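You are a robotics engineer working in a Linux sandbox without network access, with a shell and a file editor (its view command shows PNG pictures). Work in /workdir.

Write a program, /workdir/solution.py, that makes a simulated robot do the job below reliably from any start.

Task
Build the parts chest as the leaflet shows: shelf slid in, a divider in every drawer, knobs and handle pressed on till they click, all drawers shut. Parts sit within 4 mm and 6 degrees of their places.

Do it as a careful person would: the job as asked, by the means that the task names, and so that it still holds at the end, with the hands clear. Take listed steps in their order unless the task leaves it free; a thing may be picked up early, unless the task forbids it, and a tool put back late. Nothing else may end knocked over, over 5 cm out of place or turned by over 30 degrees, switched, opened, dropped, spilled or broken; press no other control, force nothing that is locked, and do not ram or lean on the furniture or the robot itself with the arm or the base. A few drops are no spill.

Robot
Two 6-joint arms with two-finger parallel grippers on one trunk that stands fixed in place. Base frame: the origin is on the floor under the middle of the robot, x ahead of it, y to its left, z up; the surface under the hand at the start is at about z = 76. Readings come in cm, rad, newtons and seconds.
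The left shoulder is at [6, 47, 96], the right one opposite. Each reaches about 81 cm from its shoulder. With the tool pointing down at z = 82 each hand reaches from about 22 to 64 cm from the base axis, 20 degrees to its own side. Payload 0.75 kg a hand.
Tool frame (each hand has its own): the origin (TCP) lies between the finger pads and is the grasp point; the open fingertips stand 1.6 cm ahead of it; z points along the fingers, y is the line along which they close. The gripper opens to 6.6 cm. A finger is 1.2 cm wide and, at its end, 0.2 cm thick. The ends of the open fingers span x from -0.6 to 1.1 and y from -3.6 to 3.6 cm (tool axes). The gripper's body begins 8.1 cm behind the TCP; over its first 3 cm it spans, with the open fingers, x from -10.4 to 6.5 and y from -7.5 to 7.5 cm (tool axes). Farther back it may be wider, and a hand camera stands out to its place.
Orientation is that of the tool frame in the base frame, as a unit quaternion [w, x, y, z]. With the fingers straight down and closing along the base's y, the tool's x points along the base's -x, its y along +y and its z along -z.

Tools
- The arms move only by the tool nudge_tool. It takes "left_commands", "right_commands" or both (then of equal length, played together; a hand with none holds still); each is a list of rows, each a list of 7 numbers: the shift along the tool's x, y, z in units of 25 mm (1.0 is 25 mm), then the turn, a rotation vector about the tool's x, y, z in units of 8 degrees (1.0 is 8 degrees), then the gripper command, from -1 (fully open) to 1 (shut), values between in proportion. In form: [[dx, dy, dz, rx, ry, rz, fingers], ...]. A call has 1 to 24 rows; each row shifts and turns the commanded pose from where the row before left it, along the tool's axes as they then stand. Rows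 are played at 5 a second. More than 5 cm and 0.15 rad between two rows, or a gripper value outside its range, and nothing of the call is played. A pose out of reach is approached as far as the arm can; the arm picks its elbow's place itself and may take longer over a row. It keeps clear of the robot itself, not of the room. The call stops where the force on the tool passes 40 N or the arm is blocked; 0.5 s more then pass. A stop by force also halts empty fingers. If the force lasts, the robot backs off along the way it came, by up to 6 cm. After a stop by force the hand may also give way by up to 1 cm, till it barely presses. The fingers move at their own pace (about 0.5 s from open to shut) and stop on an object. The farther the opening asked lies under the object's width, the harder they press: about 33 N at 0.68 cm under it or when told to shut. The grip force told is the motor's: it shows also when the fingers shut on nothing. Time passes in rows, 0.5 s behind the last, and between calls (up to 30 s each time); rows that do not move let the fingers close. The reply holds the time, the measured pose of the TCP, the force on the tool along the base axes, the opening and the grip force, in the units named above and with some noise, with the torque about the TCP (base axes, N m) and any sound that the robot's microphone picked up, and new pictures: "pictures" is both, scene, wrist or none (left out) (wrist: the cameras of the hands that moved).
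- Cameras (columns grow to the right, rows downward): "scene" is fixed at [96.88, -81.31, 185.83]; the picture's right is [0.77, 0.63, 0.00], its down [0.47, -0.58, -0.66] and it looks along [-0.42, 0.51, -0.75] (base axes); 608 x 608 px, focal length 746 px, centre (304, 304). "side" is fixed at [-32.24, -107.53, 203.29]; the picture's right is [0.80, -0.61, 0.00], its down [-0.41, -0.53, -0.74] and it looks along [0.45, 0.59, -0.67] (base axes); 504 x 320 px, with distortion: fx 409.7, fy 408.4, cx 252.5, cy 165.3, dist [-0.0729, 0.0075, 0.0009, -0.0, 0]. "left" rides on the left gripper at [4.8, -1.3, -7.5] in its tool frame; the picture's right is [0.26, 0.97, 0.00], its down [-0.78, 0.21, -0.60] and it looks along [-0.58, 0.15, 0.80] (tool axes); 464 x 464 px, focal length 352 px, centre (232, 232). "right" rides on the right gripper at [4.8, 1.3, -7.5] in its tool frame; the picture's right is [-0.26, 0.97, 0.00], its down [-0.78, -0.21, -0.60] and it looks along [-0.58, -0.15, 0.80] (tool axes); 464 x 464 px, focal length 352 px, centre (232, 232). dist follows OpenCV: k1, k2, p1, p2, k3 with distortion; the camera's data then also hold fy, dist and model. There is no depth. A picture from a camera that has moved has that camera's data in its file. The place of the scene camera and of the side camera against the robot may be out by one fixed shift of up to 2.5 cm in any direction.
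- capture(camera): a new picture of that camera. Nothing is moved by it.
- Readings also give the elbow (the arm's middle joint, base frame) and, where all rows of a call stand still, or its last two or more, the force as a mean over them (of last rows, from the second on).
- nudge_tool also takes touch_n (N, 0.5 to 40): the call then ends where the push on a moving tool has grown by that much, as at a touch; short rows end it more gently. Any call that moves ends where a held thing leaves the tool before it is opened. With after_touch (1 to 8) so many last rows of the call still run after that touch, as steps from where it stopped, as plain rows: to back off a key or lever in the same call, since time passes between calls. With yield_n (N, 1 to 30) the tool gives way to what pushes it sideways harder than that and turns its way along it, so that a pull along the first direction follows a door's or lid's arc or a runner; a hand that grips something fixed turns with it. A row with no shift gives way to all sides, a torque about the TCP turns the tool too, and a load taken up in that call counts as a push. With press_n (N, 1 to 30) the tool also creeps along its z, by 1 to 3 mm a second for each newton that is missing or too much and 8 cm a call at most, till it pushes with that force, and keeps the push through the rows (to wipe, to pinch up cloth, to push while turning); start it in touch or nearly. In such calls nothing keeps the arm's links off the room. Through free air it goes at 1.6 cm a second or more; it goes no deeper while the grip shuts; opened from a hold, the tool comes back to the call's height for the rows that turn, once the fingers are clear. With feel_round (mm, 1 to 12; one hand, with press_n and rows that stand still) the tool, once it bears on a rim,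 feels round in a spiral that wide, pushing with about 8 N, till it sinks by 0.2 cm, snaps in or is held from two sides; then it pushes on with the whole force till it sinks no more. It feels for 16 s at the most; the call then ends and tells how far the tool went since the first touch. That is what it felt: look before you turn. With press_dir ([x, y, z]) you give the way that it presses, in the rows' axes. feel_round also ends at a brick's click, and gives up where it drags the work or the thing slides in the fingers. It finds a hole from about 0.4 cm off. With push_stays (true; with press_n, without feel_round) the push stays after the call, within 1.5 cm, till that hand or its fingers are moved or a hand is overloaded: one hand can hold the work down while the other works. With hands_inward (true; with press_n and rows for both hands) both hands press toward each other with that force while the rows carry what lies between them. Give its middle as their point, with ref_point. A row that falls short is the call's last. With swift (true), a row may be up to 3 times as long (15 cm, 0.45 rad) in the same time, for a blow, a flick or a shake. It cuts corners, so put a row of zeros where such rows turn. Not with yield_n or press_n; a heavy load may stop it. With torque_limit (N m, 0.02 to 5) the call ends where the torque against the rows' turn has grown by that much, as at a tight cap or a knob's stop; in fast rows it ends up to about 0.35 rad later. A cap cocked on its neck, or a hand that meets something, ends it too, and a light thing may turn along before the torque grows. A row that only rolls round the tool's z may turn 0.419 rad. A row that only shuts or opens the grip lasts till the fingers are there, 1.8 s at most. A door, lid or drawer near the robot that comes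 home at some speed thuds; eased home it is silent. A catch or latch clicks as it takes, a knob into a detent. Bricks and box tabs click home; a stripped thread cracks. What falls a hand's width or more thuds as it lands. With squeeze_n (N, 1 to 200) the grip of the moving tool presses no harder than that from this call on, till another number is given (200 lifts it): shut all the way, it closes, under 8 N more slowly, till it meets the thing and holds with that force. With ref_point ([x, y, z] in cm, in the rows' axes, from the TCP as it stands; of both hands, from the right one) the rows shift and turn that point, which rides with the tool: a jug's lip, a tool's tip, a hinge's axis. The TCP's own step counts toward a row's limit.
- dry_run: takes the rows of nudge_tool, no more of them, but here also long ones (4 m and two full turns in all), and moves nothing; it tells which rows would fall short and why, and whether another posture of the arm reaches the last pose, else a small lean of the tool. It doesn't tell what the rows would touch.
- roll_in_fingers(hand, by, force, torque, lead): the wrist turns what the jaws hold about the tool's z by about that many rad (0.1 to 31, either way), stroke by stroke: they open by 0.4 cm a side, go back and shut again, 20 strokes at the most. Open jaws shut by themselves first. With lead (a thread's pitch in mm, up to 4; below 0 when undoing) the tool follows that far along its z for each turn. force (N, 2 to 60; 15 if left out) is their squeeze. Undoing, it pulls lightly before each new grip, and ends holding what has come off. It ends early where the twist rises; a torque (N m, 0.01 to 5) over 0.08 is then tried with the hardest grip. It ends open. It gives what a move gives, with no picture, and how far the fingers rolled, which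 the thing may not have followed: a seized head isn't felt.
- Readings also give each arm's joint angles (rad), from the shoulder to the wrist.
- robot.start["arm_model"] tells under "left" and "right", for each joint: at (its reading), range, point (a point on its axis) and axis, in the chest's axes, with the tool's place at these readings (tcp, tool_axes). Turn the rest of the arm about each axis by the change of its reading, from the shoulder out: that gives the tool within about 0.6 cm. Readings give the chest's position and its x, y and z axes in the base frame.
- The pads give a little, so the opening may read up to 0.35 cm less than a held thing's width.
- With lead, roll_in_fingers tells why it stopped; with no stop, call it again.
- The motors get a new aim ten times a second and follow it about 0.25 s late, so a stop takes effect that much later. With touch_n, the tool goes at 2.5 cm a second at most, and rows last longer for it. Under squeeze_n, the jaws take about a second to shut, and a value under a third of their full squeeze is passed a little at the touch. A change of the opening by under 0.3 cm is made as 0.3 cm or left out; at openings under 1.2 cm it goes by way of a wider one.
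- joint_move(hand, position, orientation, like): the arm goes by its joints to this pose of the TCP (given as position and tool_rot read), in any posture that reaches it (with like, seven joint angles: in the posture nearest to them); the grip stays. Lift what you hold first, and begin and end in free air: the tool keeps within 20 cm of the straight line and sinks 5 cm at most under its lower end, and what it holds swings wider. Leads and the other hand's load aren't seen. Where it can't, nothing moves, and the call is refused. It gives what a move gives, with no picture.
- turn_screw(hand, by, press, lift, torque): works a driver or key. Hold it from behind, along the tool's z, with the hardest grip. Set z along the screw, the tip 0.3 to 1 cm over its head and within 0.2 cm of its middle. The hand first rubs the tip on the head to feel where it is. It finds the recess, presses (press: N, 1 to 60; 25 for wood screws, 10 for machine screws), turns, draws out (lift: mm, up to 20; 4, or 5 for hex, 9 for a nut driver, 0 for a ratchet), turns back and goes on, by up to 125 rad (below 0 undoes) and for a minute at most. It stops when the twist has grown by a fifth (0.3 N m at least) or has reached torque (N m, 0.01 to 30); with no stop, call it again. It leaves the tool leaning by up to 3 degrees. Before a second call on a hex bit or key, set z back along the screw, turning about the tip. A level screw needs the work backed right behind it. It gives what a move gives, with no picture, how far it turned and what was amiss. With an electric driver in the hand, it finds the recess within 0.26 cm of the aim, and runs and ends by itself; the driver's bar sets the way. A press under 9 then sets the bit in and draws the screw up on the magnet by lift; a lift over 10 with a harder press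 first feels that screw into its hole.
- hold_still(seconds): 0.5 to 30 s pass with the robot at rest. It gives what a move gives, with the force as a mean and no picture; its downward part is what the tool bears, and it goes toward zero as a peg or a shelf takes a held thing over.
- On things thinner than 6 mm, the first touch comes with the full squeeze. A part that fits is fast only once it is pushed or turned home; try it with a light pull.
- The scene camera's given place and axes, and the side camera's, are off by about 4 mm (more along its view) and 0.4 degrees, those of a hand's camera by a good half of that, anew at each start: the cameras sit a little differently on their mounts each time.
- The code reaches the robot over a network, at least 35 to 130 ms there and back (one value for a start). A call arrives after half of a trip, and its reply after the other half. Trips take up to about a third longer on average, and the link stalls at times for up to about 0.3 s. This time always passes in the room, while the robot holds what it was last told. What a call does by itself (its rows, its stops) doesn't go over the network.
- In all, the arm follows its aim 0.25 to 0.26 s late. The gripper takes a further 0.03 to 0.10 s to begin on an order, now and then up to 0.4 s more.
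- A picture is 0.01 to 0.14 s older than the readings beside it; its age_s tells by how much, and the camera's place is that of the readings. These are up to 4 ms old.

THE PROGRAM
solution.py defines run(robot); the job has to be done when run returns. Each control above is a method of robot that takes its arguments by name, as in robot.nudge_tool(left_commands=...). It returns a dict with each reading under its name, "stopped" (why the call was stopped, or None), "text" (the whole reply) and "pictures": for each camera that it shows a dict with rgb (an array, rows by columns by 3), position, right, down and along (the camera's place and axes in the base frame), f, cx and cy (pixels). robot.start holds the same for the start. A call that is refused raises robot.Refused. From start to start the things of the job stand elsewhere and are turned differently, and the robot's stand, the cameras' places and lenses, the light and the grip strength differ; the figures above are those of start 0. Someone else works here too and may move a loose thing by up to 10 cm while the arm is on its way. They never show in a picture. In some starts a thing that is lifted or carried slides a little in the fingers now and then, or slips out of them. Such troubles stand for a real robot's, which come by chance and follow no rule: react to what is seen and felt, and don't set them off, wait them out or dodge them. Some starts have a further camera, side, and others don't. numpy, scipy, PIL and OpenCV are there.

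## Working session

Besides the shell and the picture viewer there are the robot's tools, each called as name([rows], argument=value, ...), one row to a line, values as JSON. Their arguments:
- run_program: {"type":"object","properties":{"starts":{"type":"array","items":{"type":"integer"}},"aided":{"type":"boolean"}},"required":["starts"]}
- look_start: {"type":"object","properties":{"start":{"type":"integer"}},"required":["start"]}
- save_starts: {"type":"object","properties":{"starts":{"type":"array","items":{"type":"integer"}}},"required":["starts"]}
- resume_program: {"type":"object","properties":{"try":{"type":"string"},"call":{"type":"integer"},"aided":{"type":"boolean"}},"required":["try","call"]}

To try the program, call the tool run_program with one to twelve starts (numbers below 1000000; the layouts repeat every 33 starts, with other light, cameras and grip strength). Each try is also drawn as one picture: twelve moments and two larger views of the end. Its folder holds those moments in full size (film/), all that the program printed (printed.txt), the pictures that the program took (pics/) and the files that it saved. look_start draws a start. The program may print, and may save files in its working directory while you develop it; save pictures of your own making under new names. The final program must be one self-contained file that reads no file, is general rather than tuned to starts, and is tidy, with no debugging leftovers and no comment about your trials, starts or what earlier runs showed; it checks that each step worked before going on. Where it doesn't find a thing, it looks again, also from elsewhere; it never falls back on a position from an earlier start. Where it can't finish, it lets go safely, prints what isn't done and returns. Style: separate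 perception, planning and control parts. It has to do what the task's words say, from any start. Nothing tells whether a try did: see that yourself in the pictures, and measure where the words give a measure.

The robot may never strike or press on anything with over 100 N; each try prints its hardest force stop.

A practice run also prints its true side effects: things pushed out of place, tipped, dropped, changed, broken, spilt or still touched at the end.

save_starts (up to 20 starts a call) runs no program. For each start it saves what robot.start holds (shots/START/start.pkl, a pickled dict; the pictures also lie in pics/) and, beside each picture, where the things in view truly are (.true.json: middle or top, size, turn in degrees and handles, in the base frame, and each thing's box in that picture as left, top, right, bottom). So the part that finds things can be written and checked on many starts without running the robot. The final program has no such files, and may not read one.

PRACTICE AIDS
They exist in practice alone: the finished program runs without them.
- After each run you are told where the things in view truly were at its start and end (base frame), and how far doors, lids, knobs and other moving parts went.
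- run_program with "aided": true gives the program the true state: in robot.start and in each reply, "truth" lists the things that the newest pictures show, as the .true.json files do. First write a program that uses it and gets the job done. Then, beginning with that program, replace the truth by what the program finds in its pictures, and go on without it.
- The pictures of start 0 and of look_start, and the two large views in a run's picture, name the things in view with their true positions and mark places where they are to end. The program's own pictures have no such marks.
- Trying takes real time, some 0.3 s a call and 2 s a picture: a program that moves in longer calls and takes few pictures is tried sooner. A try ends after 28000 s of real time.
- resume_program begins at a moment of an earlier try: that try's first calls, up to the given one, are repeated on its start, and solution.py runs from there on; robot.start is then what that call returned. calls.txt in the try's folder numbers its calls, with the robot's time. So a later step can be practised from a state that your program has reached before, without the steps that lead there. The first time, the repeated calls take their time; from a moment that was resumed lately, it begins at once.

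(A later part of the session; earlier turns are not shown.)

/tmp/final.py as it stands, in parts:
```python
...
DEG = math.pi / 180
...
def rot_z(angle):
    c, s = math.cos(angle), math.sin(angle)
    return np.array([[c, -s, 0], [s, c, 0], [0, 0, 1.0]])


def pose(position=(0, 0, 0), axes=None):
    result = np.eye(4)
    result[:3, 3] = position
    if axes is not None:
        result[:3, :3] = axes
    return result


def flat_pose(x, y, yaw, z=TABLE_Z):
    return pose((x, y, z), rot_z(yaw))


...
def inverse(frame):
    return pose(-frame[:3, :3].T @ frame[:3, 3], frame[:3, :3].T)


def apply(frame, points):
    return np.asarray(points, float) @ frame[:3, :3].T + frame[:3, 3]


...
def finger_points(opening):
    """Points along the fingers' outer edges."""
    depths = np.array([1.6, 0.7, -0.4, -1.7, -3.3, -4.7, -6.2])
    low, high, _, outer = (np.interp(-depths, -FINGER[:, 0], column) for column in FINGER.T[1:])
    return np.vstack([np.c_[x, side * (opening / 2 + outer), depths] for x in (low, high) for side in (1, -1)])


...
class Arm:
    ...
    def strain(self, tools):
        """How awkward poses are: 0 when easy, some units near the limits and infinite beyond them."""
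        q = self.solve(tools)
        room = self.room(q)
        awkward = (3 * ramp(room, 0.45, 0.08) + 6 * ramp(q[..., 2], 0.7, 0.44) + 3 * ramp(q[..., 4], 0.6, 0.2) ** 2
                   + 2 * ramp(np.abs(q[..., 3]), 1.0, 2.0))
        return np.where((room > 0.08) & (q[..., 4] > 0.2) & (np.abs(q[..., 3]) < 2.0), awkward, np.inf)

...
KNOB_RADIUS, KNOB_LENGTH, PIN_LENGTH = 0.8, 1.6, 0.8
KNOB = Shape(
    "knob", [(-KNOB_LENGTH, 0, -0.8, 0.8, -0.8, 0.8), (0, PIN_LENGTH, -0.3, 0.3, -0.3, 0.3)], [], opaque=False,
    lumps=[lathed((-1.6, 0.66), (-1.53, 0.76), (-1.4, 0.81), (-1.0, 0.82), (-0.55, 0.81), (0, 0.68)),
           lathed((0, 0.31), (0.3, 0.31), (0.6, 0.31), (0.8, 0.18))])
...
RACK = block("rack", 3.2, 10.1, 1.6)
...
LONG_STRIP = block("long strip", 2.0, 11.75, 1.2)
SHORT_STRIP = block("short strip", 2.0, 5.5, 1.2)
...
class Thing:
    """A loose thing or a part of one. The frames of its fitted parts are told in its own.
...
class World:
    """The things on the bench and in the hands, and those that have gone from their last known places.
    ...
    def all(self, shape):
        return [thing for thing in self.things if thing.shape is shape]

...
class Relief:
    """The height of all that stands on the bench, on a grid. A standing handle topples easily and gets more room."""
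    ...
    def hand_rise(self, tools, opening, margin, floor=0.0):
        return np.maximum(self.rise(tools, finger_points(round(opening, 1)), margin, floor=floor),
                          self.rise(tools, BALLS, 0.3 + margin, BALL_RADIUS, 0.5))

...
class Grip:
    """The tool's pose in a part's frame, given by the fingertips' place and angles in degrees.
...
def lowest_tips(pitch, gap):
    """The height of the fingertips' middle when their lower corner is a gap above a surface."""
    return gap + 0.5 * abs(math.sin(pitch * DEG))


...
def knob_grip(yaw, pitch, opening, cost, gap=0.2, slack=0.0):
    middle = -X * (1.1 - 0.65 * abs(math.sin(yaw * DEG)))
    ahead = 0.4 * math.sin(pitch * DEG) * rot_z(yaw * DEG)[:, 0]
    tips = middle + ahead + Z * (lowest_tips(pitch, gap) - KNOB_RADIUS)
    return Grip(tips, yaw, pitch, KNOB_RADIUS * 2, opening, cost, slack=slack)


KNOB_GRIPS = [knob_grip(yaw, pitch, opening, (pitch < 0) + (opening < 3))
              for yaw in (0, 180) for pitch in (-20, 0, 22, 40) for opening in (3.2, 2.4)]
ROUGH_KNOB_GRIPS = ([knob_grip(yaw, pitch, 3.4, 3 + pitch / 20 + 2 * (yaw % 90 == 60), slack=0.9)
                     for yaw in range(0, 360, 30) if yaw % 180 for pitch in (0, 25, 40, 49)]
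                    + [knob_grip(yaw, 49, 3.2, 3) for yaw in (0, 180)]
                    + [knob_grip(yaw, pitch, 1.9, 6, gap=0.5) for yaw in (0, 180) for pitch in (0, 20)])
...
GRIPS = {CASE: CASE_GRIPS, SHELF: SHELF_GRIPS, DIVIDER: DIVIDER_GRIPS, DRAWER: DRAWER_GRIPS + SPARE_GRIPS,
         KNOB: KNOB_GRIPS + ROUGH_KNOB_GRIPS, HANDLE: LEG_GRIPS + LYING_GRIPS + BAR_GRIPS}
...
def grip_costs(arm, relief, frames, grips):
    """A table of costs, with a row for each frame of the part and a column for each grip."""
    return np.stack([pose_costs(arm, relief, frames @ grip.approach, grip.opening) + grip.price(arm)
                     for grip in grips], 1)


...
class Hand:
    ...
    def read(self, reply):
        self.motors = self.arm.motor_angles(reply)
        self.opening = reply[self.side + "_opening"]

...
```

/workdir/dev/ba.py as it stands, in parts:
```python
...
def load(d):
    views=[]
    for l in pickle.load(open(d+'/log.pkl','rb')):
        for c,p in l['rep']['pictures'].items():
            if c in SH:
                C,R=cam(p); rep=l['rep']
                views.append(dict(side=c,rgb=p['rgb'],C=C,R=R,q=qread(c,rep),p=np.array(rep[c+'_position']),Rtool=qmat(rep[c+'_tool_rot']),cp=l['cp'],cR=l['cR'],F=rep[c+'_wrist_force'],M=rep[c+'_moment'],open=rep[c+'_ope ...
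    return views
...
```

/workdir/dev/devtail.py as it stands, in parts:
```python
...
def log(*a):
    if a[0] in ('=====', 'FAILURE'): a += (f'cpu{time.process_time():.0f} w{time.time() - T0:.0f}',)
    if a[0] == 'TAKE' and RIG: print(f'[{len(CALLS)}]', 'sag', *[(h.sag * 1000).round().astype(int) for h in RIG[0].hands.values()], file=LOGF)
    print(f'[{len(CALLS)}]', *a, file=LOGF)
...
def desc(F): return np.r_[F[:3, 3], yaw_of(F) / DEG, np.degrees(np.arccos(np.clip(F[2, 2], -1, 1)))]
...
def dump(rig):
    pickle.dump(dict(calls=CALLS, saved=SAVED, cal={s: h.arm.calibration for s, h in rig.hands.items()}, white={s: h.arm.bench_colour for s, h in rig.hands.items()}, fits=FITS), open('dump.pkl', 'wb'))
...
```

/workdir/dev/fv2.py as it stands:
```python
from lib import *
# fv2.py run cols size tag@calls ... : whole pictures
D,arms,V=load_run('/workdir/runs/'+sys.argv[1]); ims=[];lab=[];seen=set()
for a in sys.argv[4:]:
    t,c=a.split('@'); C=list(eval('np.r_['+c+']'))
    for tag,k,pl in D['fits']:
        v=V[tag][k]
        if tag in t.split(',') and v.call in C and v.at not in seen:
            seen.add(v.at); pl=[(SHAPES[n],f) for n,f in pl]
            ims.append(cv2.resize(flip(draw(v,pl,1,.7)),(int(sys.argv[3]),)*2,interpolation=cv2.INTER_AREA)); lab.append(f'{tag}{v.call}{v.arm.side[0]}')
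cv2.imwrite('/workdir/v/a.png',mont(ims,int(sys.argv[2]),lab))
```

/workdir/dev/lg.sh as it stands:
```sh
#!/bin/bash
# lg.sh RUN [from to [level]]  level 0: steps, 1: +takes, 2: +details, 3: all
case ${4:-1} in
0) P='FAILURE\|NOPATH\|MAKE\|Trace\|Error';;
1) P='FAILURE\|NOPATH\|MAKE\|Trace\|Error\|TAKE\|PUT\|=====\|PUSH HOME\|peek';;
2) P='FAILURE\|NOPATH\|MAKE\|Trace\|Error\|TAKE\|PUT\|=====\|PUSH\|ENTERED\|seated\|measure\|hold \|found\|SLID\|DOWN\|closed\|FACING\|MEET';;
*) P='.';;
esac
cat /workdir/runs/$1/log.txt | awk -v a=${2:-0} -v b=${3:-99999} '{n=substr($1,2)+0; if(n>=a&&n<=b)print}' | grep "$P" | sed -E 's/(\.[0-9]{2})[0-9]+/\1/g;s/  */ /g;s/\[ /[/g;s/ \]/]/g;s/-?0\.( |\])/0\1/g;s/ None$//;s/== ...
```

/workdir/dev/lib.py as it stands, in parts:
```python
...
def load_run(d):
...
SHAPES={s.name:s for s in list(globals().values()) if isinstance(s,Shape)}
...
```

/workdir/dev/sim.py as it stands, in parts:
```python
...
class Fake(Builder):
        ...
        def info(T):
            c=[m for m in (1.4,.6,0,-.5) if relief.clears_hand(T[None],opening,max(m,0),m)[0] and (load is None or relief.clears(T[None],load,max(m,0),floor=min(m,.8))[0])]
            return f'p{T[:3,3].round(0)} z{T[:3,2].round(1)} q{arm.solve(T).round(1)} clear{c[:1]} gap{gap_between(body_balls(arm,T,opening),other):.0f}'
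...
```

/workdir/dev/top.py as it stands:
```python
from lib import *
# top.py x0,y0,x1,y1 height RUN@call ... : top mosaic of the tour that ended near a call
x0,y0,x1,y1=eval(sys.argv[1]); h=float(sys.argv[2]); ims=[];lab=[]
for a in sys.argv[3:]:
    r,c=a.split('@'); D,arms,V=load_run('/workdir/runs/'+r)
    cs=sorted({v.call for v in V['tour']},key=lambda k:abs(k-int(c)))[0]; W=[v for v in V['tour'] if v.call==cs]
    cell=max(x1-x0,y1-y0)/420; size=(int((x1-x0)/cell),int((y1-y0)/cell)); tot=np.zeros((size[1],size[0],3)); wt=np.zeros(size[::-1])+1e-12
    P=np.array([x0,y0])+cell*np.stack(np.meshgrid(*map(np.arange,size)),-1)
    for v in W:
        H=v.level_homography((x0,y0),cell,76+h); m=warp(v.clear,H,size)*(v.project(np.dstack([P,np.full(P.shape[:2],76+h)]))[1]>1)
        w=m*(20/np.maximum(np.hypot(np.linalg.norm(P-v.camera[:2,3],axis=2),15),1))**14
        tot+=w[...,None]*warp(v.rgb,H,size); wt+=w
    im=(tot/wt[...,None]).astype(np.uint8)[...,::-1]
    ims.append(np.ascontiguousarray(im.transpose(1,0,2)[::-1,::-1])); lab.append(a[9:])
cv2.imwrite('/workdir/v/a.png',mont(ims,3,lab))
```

```bash
cd /workdir/dev; python3 fv2.py 032_start278 4 330 m@20:27,h@30:36,s@40:58; sed -n 75,160p src/57_fittings.py
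```

```text
                              for seat in seats], axis=0) for grip in grips], 1)
    reached = np.flatnonzero(costs.min(1) < np.inf)
    waiting = shifted(seats[0], -X * (mouth_depth(shape, seats[0]) + MOUTH_GAP + 0.7) + 0.9 * Z)
    load = np.vstack([shape.underside] + [apply(KNOB_SEAT, KNOB.underside)] * (shape is DRAWER))
    level = flat_poses(flat_state(cases[reached]))
    costs[reached[~relief.clears(level @ waiting, load, 0.8)]] = np.inf
    return costs


def handle_costs(arm, relief, cases, grip):
    """The cost of setting the handle on cases at these frames: a column for each way round.

    Best the hand's own camera is low enough to see the pin, and the other hand's has the free leg before it.
    """
    return np.stack([station_costs(arm, relief, cases, [shifted(tool, Z * z) for z in (0.3, 3)], grip.opening)
                     + 12 * ramp(arm.sign * cases[:, 1, :3] @ tool[:3, 3], -0.5, -3) + 5 * (tool[2, 0] > 0.5)
                     for tool in (seat @ grip.pose for seat in twins(HANDLE_SEAT))], 1)


def divider_costs(arm, relief, drawers, grip):
    """The cost of setting a divider into drawers at these frames: a column for each way round."""
    seated = [drawers @ seat @ grip.pose for seat in twins(DIVIDER_SEAT)]
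    return np.stack([np.maximum(pose_costs(arm, relief, tools, grip.opening),
                                arm.strain(shifted(tools, Z * (DRAWER_TOP + 2))))
                     + relief.crowding(hovering(tools), FULL_OPENING) / 2 for tools in seated], 1)


def plan_watch(arm, relief, blockers, bodies, sights, bearings):
    """A pose from which an open hand's camera sees most of some points, best along one of the bearings.

    blockers are the solids that may hide them, bodies the balls of the other arm that it has to keep off.
    """
    middle = sights.mean(0)
    options = list(itertools.product(np.arange(-180, 180, 15) * DEG, (-10, 5, 20, 35), (0, -25, 25), (17, 21, 26, 32)))
    tools = np.array([pose(axes=tool_axes(yaw, pitch * DEG, lean * DEG)) for yaw, pitch, lean, _ in options])
    reach = np.array([option[3] for option in options])
    rays = (tools @ arm.mount)[:, :3, :3] @ unit([0, -0.12, 1])
    eyes = middle - rays * reach[:, None]
    tools[:, :3, 3] = eyes - tools[:, :3, :3] @ arm.mount[:3, 3]
    costs = arm.strain(tools) + reach / 4 + 6 * (1 - np.max(rays @ np.transpose(bearings), axis=1))
    costs[~relief.clears_hand(tools, FULL_OPENING, 1.6, 1.6)] = np.inf
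    best = (np.inf, None)
    for index in np.argsort(costs):
        if costs[index] >= best[0]:
            break
        gap = min(gap_between(body_balls(arm, tools[index], FULL_OPENING), body) for body in bodies)
        if gap > 4:
            best = min(best, (costs[index] + 12 * blockers.hide(eyes[index], sights).mean(), index))
    if best[1] is None:
        raise NoWay(f"the {arm.side} hand finds no place to watch from")
    return tools[best[1]]


def meeting_rolls(drawer_tool, knob_tool):
    """The rolls of the knob at which the two hands pass each other, with a cost for each.

    The tools' poses are given in the frames of the parts that they hold.
    """
    holder = body_balls(None, drawer_tool, 5.1)
    gaps = {roll: gap_between(holder, body_balls(None, KNOB_SEAT @ pose(axes=rot_x(roll * DEG)) @ knob_tool, 3.2))
            for roll in (-60, -45, -30, 30, 45, 60)}
    return [(roll, abs(roll) / 25 + max(0.0, 4.0 - gap)) for roll, gap in gaps.items() if gap > 2.0]


def plan_meeting(holder, presser, relief, drawer_tool, knob_tool):
    """Where in the air two hands best press a knob on: the drawer's frame and the knob's seat."""
    edge = relief.edge
    level = np.array([flat_pose(x, y, yaw * DEG, TABLE_Z + height) for x in edge + np.array([4, 7, 10, 13])
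                      for y in (0, 8, 16) for yaw in range(60, 121, 15) for height in (4.5, 6.5, 9, 13)])
    best = (np.inf, None, None)
    for (roll, cost), share in itertools.product(meeting_rolls(drawer_tool, knob_tool), (0, 0.5)):
        frames = level @ pose(axes=rot_x(-share * roll * DEG))
        seat = KNOB_SEAT @ pose(axes=rot_x(roll * DEG))
        totals = (cost + share + (frames[:, 2, 3] - TABLE_Z) / 3 + 3 * ramp(frames[:, 0, 3], edge + 9, edge + 4)
                  + station_costs(holder, relief, frames, [drawer_tool, shifted(drawer_tool, -3 * X)], FULL_OPENING)
                  + station_costs(presser, relief, frames, [shifted(seat @ knob_tool, X * x) for x in (-4, 3)], 3.2))
        totals[~relief.clears(frames, DRAWER.underside, 1.2, 1.2)] = np.inf
        best = min(best, (totals.min(), frames[totals.argmin()], seat), key=lambda entry: entry[0])
    if best[0] == np.inf:
        raise NoWay("no room for the hands to meet")
    return best[1:]Traceback (most recent call last):
  File "/workdir/dev/fv2.py", line 5, in <module>
    t,c=a.split('@'); C=list(eval('np.r_['+c+']'))
    ^^^
ValueError: too many values to unpack (expected 2)
```

View /workdir/v/a.png

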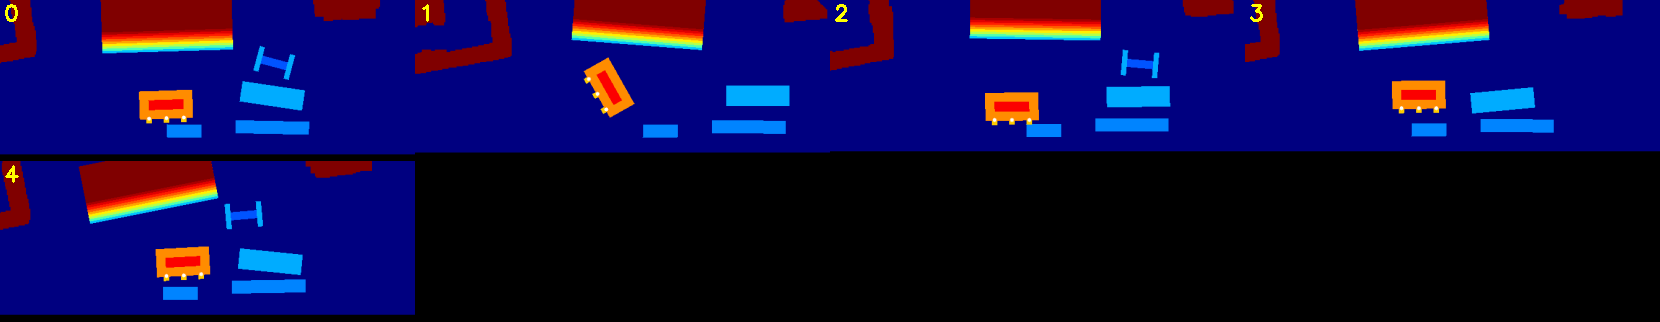

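```bash
cd /workdir/dev; cat fv2.py; python3 fv2.py 032_start278 4 330 m,h,s@26:58
```

```text
from lib import *
# fv2.py run cols size tag@calls ... : whole pictures
D,arms,V=load_run('/workdir/runs/'+sys.argv[1]); ims=[];lab=[];seen=set()
for a in sys.argv[4:]:
    t,c=a.split('@'); C=list(eval('np.r_['+c+']'))
    for tag,k,pl in D['fits']:
        v=V[tag][k]
        if tag in t.split(',') and v.call in C and v.at not in seen:
            seen.add(v.at); pl=[(SHAPES[n],f) for n,f in pl]
            ims.append(cv2.resize(flip(draw(v,pl,1,.7)),(int(sys.argv[3]),)*2,interpolation=cv2.INTER_AREA)); lab.append(f'{tag}{v.call}{v.arm.side[0]}')
cv2.imwrite('/workdir/v/a.png',mont(ims,int(sys.argv[2]),lab))
```

View /workdir/v/a.png

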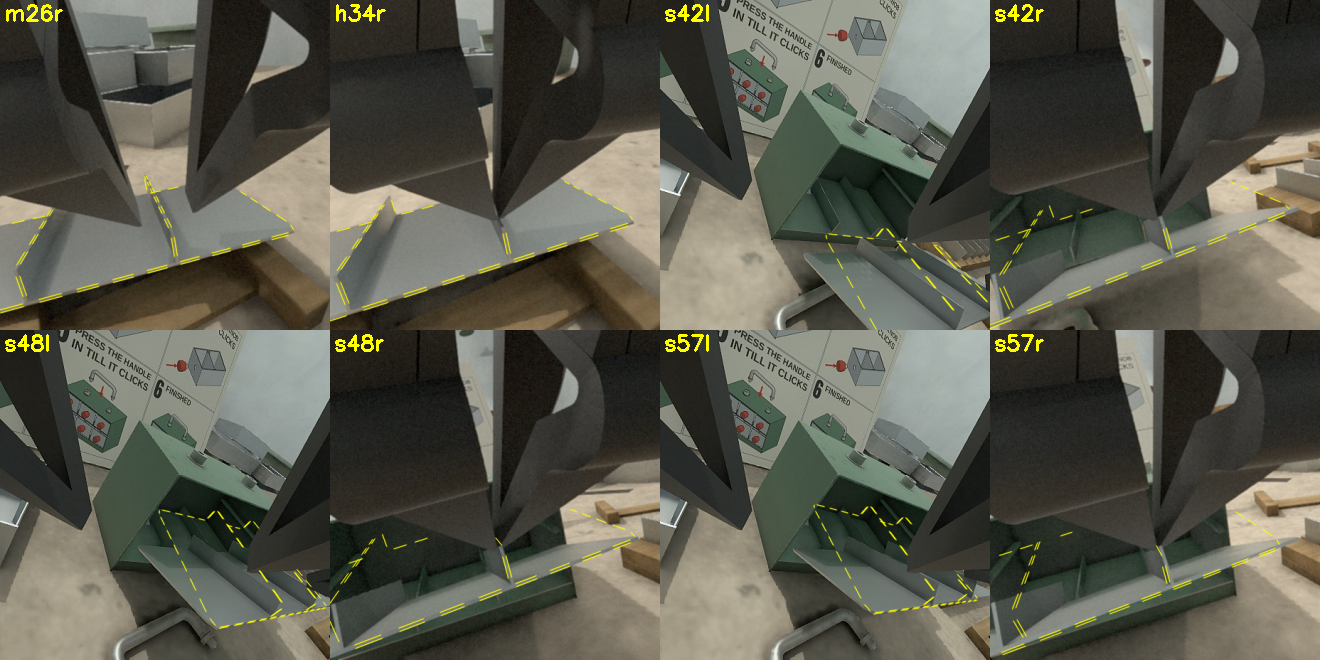

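```bash
cd /workdir/dev; cat > t_sh.py <<'EOF'
import glob,re,sys,numpy as np
num=lambda s:[float(x) for x in re.findall(r'-?\d+\.?\d*(?:e-?\d+)?',s)]
for d in sorted(sum([glob.glob(f'/workdir/runs/{r}_start*') for r in sys.argv[1:]],[])):
    H=[];S={'left':[],'right':[]};E=[]
    for l in open(d+'/log.txt'):
        if 'hold shelf' in l: v=num(l.split('shelf')[1]); H.append(f'{np.linalg.norm(v[:3]):.1f}/{v[6]:.2f}')
        if 'sighting shelf' in l: v=num(l.split('shelf')[1]); S[l.split('shelf')[1].split()[0]].append(v[6])
        if 'SIGHT shelf' in l and 'ERR' in l: E.append(np.linalg.norm(num(l.split('ERR')[1])[:3]))
    f=lambda a:f'{min(a):.2f}-{max(a):.2f}' if a else '-'
    print(d[-12:].replace('start',''),' '.join(H),'L',f(S['left']),'R',f(S['right']),'E',f(E))
EOF
python3 t_sh.py 028 029 030 032; W=150 ./lg.sh 032_start277 1250 1345 2 | tail -20;  W=150 ./lg.sh 032_start277 0 120 1
```

```text
028_157 0.0/0.84 L 0.86-1.00 R 0.84-0.88 E 0.09-0.52
028_158 0.1/0.76 L 0.85-1.00 R 0.77-0.82 E 0.02-0.24
028_159 0.4/0.92 L 0.91-0.97 R 0.91-0.92 E 0.31-0.34
028_160 0.0/0.82 L 0.88-0.94 R 0.82-0.86 E 0.16-0.41
028_161 0.4/0.87 L 0.89-1.00 R 0.83-0.91 E 0.23-0.46
028_163 0.4/0.86 0.0/0.83 0.1/0.86 L 0.84-1.00 R 0.83-0.98 E 0.06-0.84
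028_164 0.6/0.88 L 0.91-0.94 R 0.80-0.92 E 0.06-0.40
028_166 0.3/0.88 L 0.84-0.90 R 0.95-0.98 E 0.14-0.29
028_170 0.2/0.96 L 0.93-0.96 R 0.87-0.99 E 0.10-0.18
028_181 0.1/0.89 L 0.90-0.99 R 0.90-0.93 E 0.06-0.38
028_183 0.0/0.91 L 0.87-1.00 R 0.91-0.91 E 0.12-0.16
028_186 0.3/0.82 L 0.86-0.93 R 0.79-0.85 E 0.19-0.27
029_198 0.1/0.77 L 0.88-1.00 R 0.79-0.81 E 0.12-0.25
029_199 0.3/0.84 L 0.83-0.92 R 0.82-0.88 E 0.04-0.32
029_200 0.3/0.76 L 0.80-0.98 R 0.76-0.91 E 0.16-0.27
029_201 0.1/1.00 L 0.89-0.97 R 0.97-1.00 E 0.09-0.44
029_202 0.1/0.85 L 0.87-0.92 R 0.78-0.85 E 0.10-0.53
029_203 0.2/0.92 L 0.88-0.97 R 0.98-1.00 E 0.13-0.23
029_204 0.0/0.76 L 0.79-0.96 R 0.78-0.81 E 0.18-0.58
029_205 0.1/0.91 L 0.89-0.97 R 0.88-0.95 E 0.15-0.42
029_206 0.1/0.90 L 0.96-0.98 R 0.90-0.96 E 0.13-0.28
029_214 0.3/0.97 L 0.92-0.99 R 0.93-0.95 E 0.12-0.23
029_225 0.1/0.92 L 0.89-0.95 R 0.88-0.96 E 0.08-0.31
029_229 0.0/0.88 L 0.88-0.91 R 0.87-0.88 E 0.14-0.50
030_232 0.5/0.87 L 0.89-1.00 R 0.81-0.87 E 0.06-0.31
030_233 0.3/0.70 L 0.89-1.00 R 0.74-0.80 E 0.09-0.26
030_235 0.0/0.90 L 0.81-0.93 R 0.88-0.91 E 0.11-0.17
030_236 0.1/0.86 L 0.88-0.95 R 0.78-0.88 E 0.06-0.17
030_238 0.1/0.98 L 0.84-0.98 R 0.89-0.96 E 0.09-0.26
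030_240 0.1/0.83 L 0.90-0.95 R 0.83-0.85 E 0.06-0.22
030_241 0.3/0.91 L 0.91-0.96 R 0.86-0.87 E 0.04-0.27
030_243 0.1/0.83 L 0.87-0.98 R 0.81-0.83 E 0.07-0.50
030_245 0.0/0.95 L 0.88-0.94 R 0.93-0.95 E 0.06-0.41
030_247 0.2/0.92 L 0.90-0.99 R 0.97-1.00 E 0.17-0.19
032_273 0.1/0.84 L 0.87-1.00 R 0.81-0.84 E 0.06-0.29
032_274 0.1/0.83 L 0.80-0.98 R 0.81-0.83 E 0.14-0.21
032_275 0.1/0.94 L 0.86-0.96 R 0.91-0.91 E 0.11-0.30
032_276 0.1/0.91 L 0.82-0.99 R 0.84-0.88 E 0.04-0.40
032_277 0.3/0.81 L 0.83-0.91 R 0.75-0.83 E 0.35-0.85
032_278 1.4/0.84 0.0/0.84 0.1/0.84 L 0.63-0.64 R 0.59-0.69 E 0.74-1.19
032_279 0.3/0.84 L 0.88-0.96 R 0.82-0.85 E 0.25-0.39
032_281 0.1/0.86 L 0.82-0.97 R 0.91-0.97 E 0.12-0.44
032_283 0.1/0.99 L 0.91-1.00 R 0.97-0.99 E 0.15-0.22
032_284 0.3/0.77 L 0.88-0.99 R 0.85-0.86 E 0.05-0.31
032_286 0.4/0.91 L 0.78-0.97 R 0.83-0.91 E 0.28-0.89
032_287 0.1/0.90 L 0.98-1.00 R 0.88-0.90 E 0.05-0.23
1277 PUSH 7 [41.85 -4.24 85.5] [-9.3, -11.3, 1.3] []
1278 PUSH 13 [41.87 -4.19 85.51] [-7.2, -13.3, 0.8] ['heard: snap']
1279 PUSH 0 [41.77 -4.11 85.49] [-0.5, -0.1, 2.3] []
1282 PUT drawer [45.55 42. 76. 120 0]
1286 hold drawer [-0.03 -0.03 -0.03 0.09 -0.32 0.55] 0.88 81 4
1290 measure drawer [45.59 41.88 76.02 118.79 0.34] [0.12 0.1 0.02 0.01 -0.34 -1.11] 0.83 119
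1290 = fitting a knob cpu119 w1647
1290 TAKE drawer left [0.5 0 1.4] 0 20 0.0 [43.83 -1.71 76.01 -59.58 0.13]
1291 measure drawer [43.97 -1.86 75.97 -58.92 0.18] [0.2 0.05 -0.04 0.01 -0.14 0.66] 0.8 66
1296 measure drawer [43.82 -1.77 76.1 -59.09 0.23] [-0.16 -0.08 0.09 -0.13 0.2 -0.17] 0.85 69
1302 closed 5.08
1306 hold drawer [0.21 -0.1 -0.11 0.14 -0.29 -0.1] 0.75 80 4
1306 PUT drawer [43.55 8. 76. -150 0]
1311 hold drawer [0.1 0.02 -0.1 -1.04 -0.55 0.1] 0.8 82 3
1315 measure drawer [43.81 7.86 75.97 -149.66 0.09] [-0.06 0.08 -0.03 0.09 -0.01 0.06] 0.83 69
1315 TAKE knob right [-1.1 0 -0.3] 0 0 0.0 [40.2 -41.66 76.8 47.86 0]
1317 measure knob [40.06 -43.07 76.8 -72.88 0.02] [-1.14 -0.84 0 0.01 -0.02 -120.74] 0.96 36
1318 FAILURE no way to bring the knob where it is needed fit_knob>shift>make_room>plan_room cpu126 w1683
1343 = fitting a knob cpu128 w1723
1343 FAILURE no way to bring the knob where it is needed fit_knob>shift>make_room>plan_room cpu131 w1727
22 = fitting a shelf cpu9 w68
22 MAKE ROOM for case drawer
22 TAKE drawer right [-2.6 0 2.4] 0 42 0.0 [58.17 -2.26 76. -1.39 0]
37 PUT drawer [43.55 -62. 76. -90 0]
46 MAKE WAY knob
46 TAKE knob right [-0.95 0 -0.41] 0 22 0.0 [49.96 -10.15 76.8 -44.97 0]
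63 PUT knob [39.55 -28. 76.8 -60 0]
71 MAKE WAY knob
71 TAKE knob right [-0.95 0 -0.41] 0 22 0.0 [47.69 -21.74 76.8 40.26 0]
79 PUT knob [59.55 -38. 76.8 60 0]
87 TAKE case right [0 -4. 10.07] 135.0 20 0.0 [56.3 -23.06 76. -176.67 0]
105 PUT case [53.55 -10 76. -30 0]
114 TAKE shelf right [-2.7 -2.79 0.61] 0 25 8 [70.91 -48.02 76.98 -71.35 6.22]
```

View /workdir/runs/032_start277/film.png

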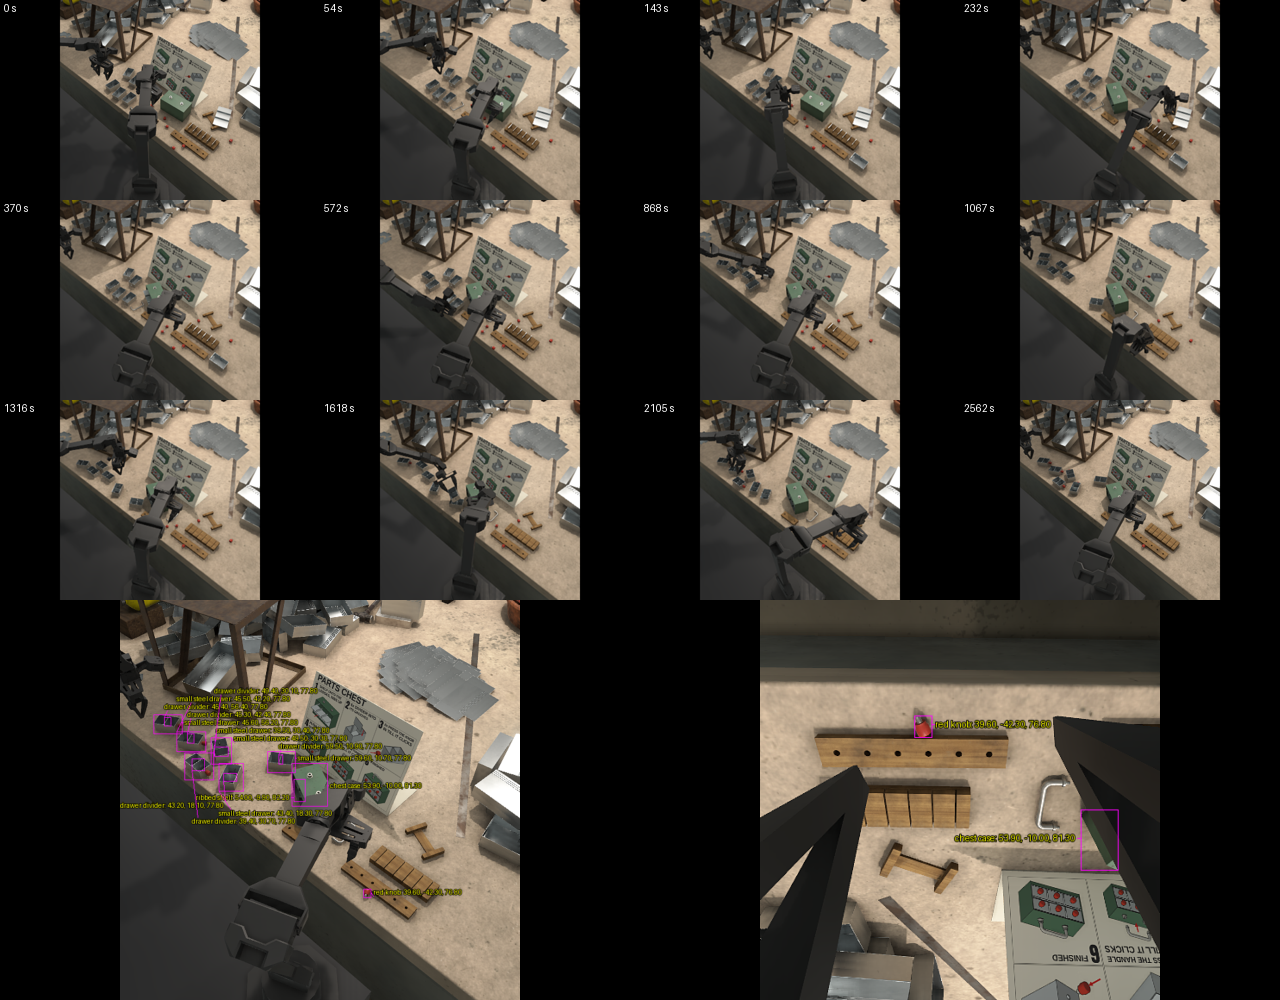

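```bash
cd /workdir/dev; cat > t_k277.py <<'EOF'
from t_plan import *
d='/workdir/runs/032_start277'; D,arms,V=load_run(d)
E=pickle.load(open(d+'/end.pkl','rb'))
w=World(); w.edge=34.55
for n,F in E:
    if n in('long strip','knob') and F[1,3]<-30:
        t=Thing(SHAPES[n]); t.frame=F; w.things.append(t); print(n,desc(F))
k=w.all(KNOB)[0]; s=w.all(LONG_STRIP)[0]
print((inverse(s.frame)@k.frame@pose(-X*.8))[:3,3], desc(inverse(s.frame)@k.frame))
R=Relief(w,k)
for g in GRIPS[KNOB]:
    T=k.frame@g.approach
    a=arms['right']; st=a.strain(T[None])[0]; r=R.hand_rise(T[None],g.opening,0)[0]
    if r<=0: print(g.yaw,g.pitch,g.opening,round(st,1),round(r,2))
print(finger_points(3.4).round(2)[:12])
EOF
python3 t_k277.py; grep -n "knob" ../runs/032_start277/log.txt | grep "confirm\|found" | tail -8 | cut -c1-150; grep -n "def finger_points" -B12 -A14 src/20*; python3 top.py 35,-50,48,-35 0.8 032_start277@1343
```

```text
long strip [ 42.73 -43.67  76.    -0.57   0.  ]
knob [  38.86  -42.51   76.8  -162.63    0.  ]
[-3.12  1.37  0.8 ] [  -3.88    1.12    0.8  -162.06    0.  ]
150 25 3.4 inf -0.19
150 40 3.4 inf -0.2
150 49 3.4 inf -0.2
0 0 1.9 inf -0.18
0 20 1.9 inf -0.07
[[-0.1   1.82  1.6 ]
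 [-0.42  2.22  0.7 ]
 [-0.81  2.71 -0.4 ]
 [-1.28  3.29 -1.7 ]
 [-1.85  4.   -3.3 ]
 [-2.5   4.5  -4.7 ]
 [-2.72  4.5  -6.2 ]
 [-0.1  -1.82  1.6 ]
 [-0.42 -2.22  0.7 ]
 [-0.81 -2.71 -0.4 ]
 [-1.28 -3.29 -1.7 ]
 [-1.85 -4.   -3.3 ]]
811:[864] confirm knob [-0.06 -0.01  0.    0.    0.   -0.18] 0.97 41
812:[864] confirm knob [ 0.   -0.03  0.    0.    0.   -1.15] 0.96 69
1276:[1341] confirm knob [-0.05  0.03  0.    0.    0.    2.06] 0.92 87
1292:[1365] confirm knob [-0.01 -0.07  0.    0.    0.    2.44] 0.93 88
1308:[1389] confirm knob [0.01 0.03 0.   0.   0.   1.45] 0.93 87
1335:[1432] confirm knob [0.   0.03 0.   0.   0.   1.38] 0.94 86
1351:[1456] confirm knob [-0.02  0.02  0.    0.    0.    1.24] 0.94 88
1371:[1483] confirm knob [ 0.02  0.05  0.    0.    0.   -0.6 ] 0.89 69
15-                   (-4.7, -2.5, 2.9, 0.6, 2.8), (-5.7, -2.9, 2.8, 0.6, 2.8), (-7.7, -2.2, 2.2, 0.6, 2.8)])
16-FINGERTIP = np.array([0.4, 0.0, 1.58])
17-# Centres of the balls that cover the gripper's rail, cameras, motor and wrist
18-BALL_RADIUS = 1.5
19-BALLS = np.array([(x, y, -9.1) for x in (-2.4, 0.8) for y in np.linspace(-6.3, 6.3, 6)]
20-                 + [(x, side * y, z) for side in (1, -1) for x, y, z in (
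21-                     (5.3, 1.5, -8.7), (3.2, 1.5, -9.5), (-5.5, 1.8, -10.9), (-8.0, 1.8, -10.9), (-10.6, 1.8, -10.9),
22-                     (-10.6, 1.8, -13.0), (-2.7, 1.8, -15.5), (0.7, 1.8, -12.5), (0.7, 1.8, -15.5),
23-                     (-2.3, 2.3, -20.0), (2.3, 2.3, -20.0))])
24-
25-
26-@functools.lru_cache
27:def finger_points(opening):
28-    """Points along the fingers' outer edges."""
29-    depths = np.array([1.6, 0.7, -0.4, -1.7, -3.3, -4.7, -6.2])
30-    low, high, _, outer = (np.interp(-depths, -FINGER[:, 0], column) for column in FINGER.T[1:])
31-    return np.vstack([np.c_[x, side * (opening / 2 + outer), depths] for x in (low, high) for side in (1, -1)])
32-
33-
34-def finger_corners(section, opening, side):
35-    z, low, high, inner, outer = section
36-    return np.array([(x, side * (opening / 2 + y), z) for x in (low, high) for y in (inner, outer)])
37-
38-
39-class Arm:
40-    """One arm's chain, what calibration finds about it, and how often each grip has failed with it."""
41-
```

View /workdir/v/a.png

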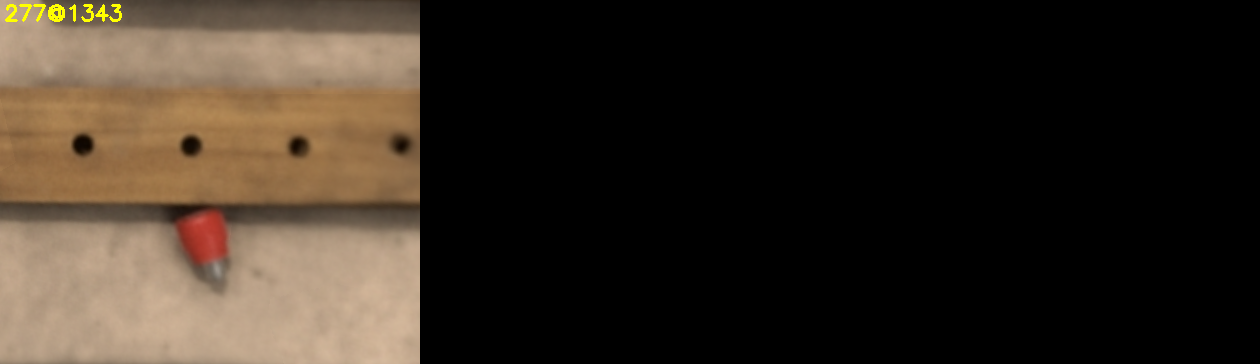

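```bash
cd /workdir/dev; cat > t_kt.py <<'EOF'
from t_plan import *
G=lib.__dict__
d='/workdir/runs/032_start277'; D,arms,V=load_run(d); rng=np.random.default_rng(1)
def kg(yaw,pitch,opening,gap,x,aside=0):
    g=knob_grip(yaw,pitch,opening,6,gap,0.9)
    tips=g.tips.copy(); tips[0]+=x; tips+=aside*rot_z(yaw*DEG)[:,0]
    return Grip(tips,yaw,pitch,1.6,opening,6,slack=.9)
sets={'old':GRIPS[KNOB],
 'pin':[kg(y,p,2.4,.45,.65) for y in (0,180) for p in (0,20)],
 'pin15':[kg(y+d,p,2.6,.45,.45) for y in (0,180) for d in (-15,15) for p in (0,20)],
 'mid15':[kg(y+d,p,2.6,.45,0) for y in (0,180) for d in (-15,15) for p in (0,20)],
 'high30':[kg(y,p,3.0,.5,0) for y in range(0,360,30) if y%180 for p in (0,20)],
 'high15':[kg(y,p,3.0,.5,0) for y in range(15,360,30) for p in (0,20)],
 'neg':[kg(y,-20,3.0,.4,0) for y in range(0,360,30)],
}
res=[];info=[]
for it in range(500):
    w=World(); w.edge=34.5; sh=(LONG_STRIP,RACK,SHORT_STRIP)[it%3]
    s=Thing(sh); s.frame=flat_pose(rng.uniform(42,56),rng.uniform(-50,-10),rng.normal()*.1); w.things.append(s)
    k=Thing(KNOB); yaw=rng.uniform(-np.pi,np.pi); F=flat_pose(0,0,yaw,.8)
    P=apply(F,np.vstack(KNOB.lumps)); side=rng.choice((-1,1)); F[0,3]=side*(sh.high[0]+rng.uniform(-.1,.3)+(-side*P[:,0]).max())
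    k.frame=s.frame@F; w.things.append(k); R=Relief(w,k)
    res.append([min(grip_costs(a,R,k.frame[None],g).min() for a in arms.values())<np.inf for g in sets.values()]); info.append((sh.name,side,round(yaw/DEG),k.frame[:2,3].round()))
res=np.array(res); print(dict(zip(sets,(res|res[:,:1]).mean(0).round(3)))); print('all',res.any(1).mean())
for i in np.flatnonzero(~res.any(1))[:25]: print(info[i])
pickle.dump(res,open('/tmp/r.pkl','wb'))
EOF
time python3 t_kt.py
```

```text
{'old': np.float64(0.7), 'pin': np.float64(0.796), 'pin15': np.float64(0.806), 'mid15': np.float64(0.752), 'high30': np.float64(0.856), 'high15': np.float64(0.902), 'neg': np.float64(0.756)}
all 0.966
('rack', np.int64(-1), 81, array([ 45., -10.]))
('rack', np.int64(1), -116, array([ 51., -37.]))
('rack', np.int64(1), 110, array([ 50., -16.]))
('rack', np.int64(1), 69, array([ 57., -13.]))
('rack', np.int64(1), -102, array([ 55., -39.]))
('long strip', np.int64(-1), 82, array([ 49., -37.]))
('rack', np.int64(-1), -82, array([ 48., -17.]))
('rack', np.int64(-1), -55, array([ 52., -41.]))
('rack', np.int64(1), 110, array([ 50., -24.]))
('rack', np.int64(1), 68, array([ 59., -16.]))
('rack', np.int64(1), 118, array([ 53., -19.]))
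('rack', np.int64(1), 104, array([ 47., -45.]))
('short strip', np.int64(-1), 77, array([ 52., -30.]))
('rack', np.int64(-1), 63, array([ 41., -25.]))
('rack', np.int64(1), 110, array([ 54., -25.]))
('rack', np.int64(1), 122, array([ 51., -16.]))
('rack', np.int64(-1), 86, array([ 49., -13.]))
real	1m10.382s
user	1m9.516s
sys	0m0.117s
```

```bash
cd /workdir/dev; python3 - <<'EOF'
s=open('t_kt.py').read()
a=s.index("sets={"); b=s.index("res=[]")
s=s[:a]+'''def tg(yaw,pitch,aside):
    tips=-X*(0.8-0.4*abs(math.sin(yaw*DEG)))+(aside+0.4*math.sin(pitch*DEG))*rot_z(yaw*DEG)[:,0]+Z*(lowest_tips(pitch,.45)-KNOB_RADIUS)
    return Grip(tips,yaw,pitch,1.6,2.4+0.7*min(1,1.6*abs(math.sin(yaw*DEG))),9,slack=.9)
sets={'old':KNOB_GRIPS+ROUGH_KNOB_GRIPS[:-4],
 'a':[tg(y,p,a) for y in range(0,360,15) for p,a in ((0,.3),(0,-.3))],
 'b':[tg(y,p,a) for y in range(0,360,15) for p,a in ((20,-.3),(-10,.3))],
 'c':[tg(y,p,a) for y in range(0,360,15) for p,a in ((15,-.3),(0,.3))],
 'd':[tg(y,p,a) for y in range(0,360,15) for p,a in ((20,-.3),(0,.3),(20,.3))],
}
'''+s[b:]
open('t_kt.py','w').write(s.replace('range(500)','range(300)').replace('[:25]','[:6]'))
EOF
time python3 t_kt.py
```

```text
{'old': np.float64(0.647), 'a': np.float64(0.98), 'b': np.float64(0.967), 'c': np.float64(0.99), 'd': np.float64(1.0)}
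all 1.0
real	1m13.561s
user	1m13.194s
sys	0m0.129s
```

```bash
cd /workdir/dev; cat > t_su.py <<'EOF'
import glob,re,sys,numpy as np,collections
num=lambda s:[float(x) for x in re.findall(r'-?\d+\.?\d*(?:e-?\d+)?',s)]
A=collections.defaultdict(list)
for d in sorted(sum([glob.glob(f'/workdir/runs/{r}_start*') for r in sys.argv[1:]],[])):
    cur=[]
    for l in open(d+'/log.txt'):
        if 'sighting' in l:
            w=l.split(); v=num(l.split(w[3],1)[1]); cur.append((w[2],w[3],v[6],v[7]))
        elif ' SIGHT ' in l:
            p=l.split()[2]; s=[(c[2],c[3]) for c in cur if c[0]==p and c[3]>=12]; e=np.linalg.norm(num(l.split('ERR')[1])[:3]) if 'ERR' in l and len(num(l.split('ERR')[1]))>=3 else np.nan
            if s: A[p].append((max(x[0] for x in s),e,d[-12:].replace('start','')+l.split()[0]))
            cur=[]
        elif 'FAILURE' in l: cur=[]
for p,L in A.items():
    a=np.array([x[:2] for x in L]); print(p,len(L),np.percentile(a[:,0],(0,.5,2,10,50)).round(2),'err',np.nanpercentile(a[:,1],(50,90,99,100)).round(2))
    print('   ',[(x[0],round(float(x[1]),1),x[2]) for x in sorted(L)[:9]])
EOF
python3 t_su.py 028 029 032
```

```text
shelf 191 [0.64 0.65 0.81 0.87 0.94] err [0.29 0.79 0.86 1.19]
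    [(0.64, 1.2, '032_278[42]'), (0.65, 0.7, '032_278[57]'), (0.69, 0.7, '032_278[48]'), (0.8, 0.2, '029_200[40]'), (0.81, 0.2, '032_274[90]'), (0.81, 0.5, '029_204[104]'), (0.83, 0.3, '032_286[203]'), (0.83, 0.4, '032_277[131]'), (0.84, 0.3, '029_199[42]')]
divider 1206 [0.8  0.86 0.89 0.94 1.  ] err [0.09 0.17 0.33 0.9 ]
    [(0.8, 0.2, '032_277[245]'), (0.81, 0.1, '029_229[2334]'), (0.82, 0.0, '029_229[2381]'), (0.85, 0.0, '029_229[2366]'), (0.85, 0.1, '029_214[194]'), (0.86, 0.1, '029_229[2321]'), (0.86, 0.2, '032_277[253]'), (0.87, 0.1, '032_277[347]'), (0.87, 0.1, '028_166[578]')]
knob 1319 [0.8  0.86 0.88 0.92 0.96] err [17.69 38.25 55.79 57.02]
    [(0.8, 29.8, '029_202[1006]'), (0.82, 31.2, '029_202[986]'), (0.84, 33.2, '029_202[965]'), (0.85, 0.2, '029_202[900]'), (0.85, 22.8, '028_158[826]'), (0.86, 0.3, '029_202[681]'), (0.86, 29.6, '029_202[978]'), (0.86, 30.8, '029_202[973]'), (0.86, 31.1, '029_202[990]')]
drawer 1094 [0.72 0.74 0.76 0.79 0.84] err [0.22 0.37 0.5  0.73]
    [(0.72, 0.2, '028_170[1273]'), (0.73, 0.1, '029_204[1607]'), (0.73, 0.2, '028_164[1399]'), (0.73, 0.2, '028_170[1313]'), (0.73, 0.2, '032_281[1249]'), (0.74, 0.0, '032_281[1405]'), (0.74, 0.1, '032_287[1311]'), (0.74, 0.1, '029_199[1441]'), (0.74, 0.2, '032_281[1289]')]
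handle 172 [0.55 0.57 0.66 0.78 0.9 ] err [nan nan nan nan]
    [(0.55, nan, '028_159[1452]'), (0.57, nan, '028_159[1454]'), (0.63, nan, '028_181[1709]'), (0.66, nan, '028_159[1462]'), (0.67, nan, '028_161[1675]'), (0.68, nan, '028_159[1471]'), (0.68, nan, '028_181[1799]'), (0.71, nan, '028_161[1676]'), (0.71, nan, '028_181[1700]')]
numpy/lib/_nanfunctions_impl.py:1406: RuntimeWarning: All-NaN slice encountered
  return _nanquantile_unchecked(
```

```bash
cd /workdir/runs; grep -h "FAILURE" 02[4-9]_*/log.txt 03[0-2]_*/log.txt | grep "left the tool" | sed -E 's/.*measured one //; s/ +cpu.*//; s/>(follow|run|steer|move|go|travel|travel_and_look)//g; s/(shift|carry|make_room|fetch)>//g' | sort | uniq -c | sort -rn; echo; grep -h "FAILURE" 02[89]_*/log.txt 032_*/log.txt | grep -v "left the tool" | sed -E 's/^\[[0-9]+\] FAILURE //; s/ +cpu.*//; s/\[.*\]//; s/(shift|carry|make_room|fetch)>//g' | cut -c1-110 | sort | uniq -c | sort -rn
```

```text
      9 fit_divider>store_drawers>put
      6 fit_divider>put
      4 fit_drawer>slide_in
      2 fit_knob>put
      1 fit_shelf>slide_in>bear
      1 fit_shelf>slide_in
      1 fit_shelf>put
      1 fit_knob>take
      1 fit_knob
      1 fit_drawer>put
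      1 fit_drawer>open_up>put
      1 fit_divider>take

     12 no room to put down the handle regroup>put_down>plan_put
     11 no handle is found fit_handle>loose
     10 the divider does not go in fit_divider>enter>attempts
      8 the drawer is not where it was fit_divider>take>close_on>measure
      7 no way to bring the knob where it is needed fit_knob>plan_room
      6 no clear path to put down the handle regroup>put_down
      5 the case is not where it was fit_shelf>take>close_on>measure
      5 no knob is found fit_knob>loose
      4 the left hand cannot reach  fit_drawer>slide_in>move>bear>rows_along>joints_for
      4 the knob is not where it was fit_knob>take>close_on>measure
      3 the knob does not go in fit_knob>attempts
      3 the handle does not go home push_home
      3 the drawer has slid in the fingers fit_drawer>take>check_hold
      2 the shelf is not where it was fit_shelf>take>close_on>measure
      2 the knob has slid too far back between the fingers fit_knob
      2 the handle does not go in fit_handle>enter>attempts
      2 the fingers missed the case fit_shelf>take>close_on
      2 the drawer has slid in the fingers fit_knob>check_hold
      2 out of reach fit_divider>enter>attempts>move>bear>run
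      1 the shelf does not go in fit_shelf>slide_in>enter>attempts
      1 the right hand cannot reach  fit_knob>attempts>steer>steer>move>follow>follow>rows_along>joints_for
      1 the left hand cannot reach  fit_divider>put>move>follow>follow>rows_along>joints_for
      1 the handle is not where it was fit_drawer>take>close_on>measure
      1 the handle is not where it was fit_drawer>put>measure
      1 the handle is not where it was fit_divider>take>close_on>measure
      1 the drawer is not where it was fit_shelf>take>close_on>measure
      1 the drawer is not where it was fit_divider>put>measure
      1 the drawer has slid in the fingers fit_shelf>take>check_hold
      1 the drawer has slid in the fingers fit_knob>take>check_hold
      1 the drawer does not go in fit_drawer>slide_in>enter>attempts
      1 the divider has moved fit_divider>take>close_on
      1 no clear path for the right hand fit_drawer>open_up>put>travel_and_look>travel>go>plan_path>plan_path
```

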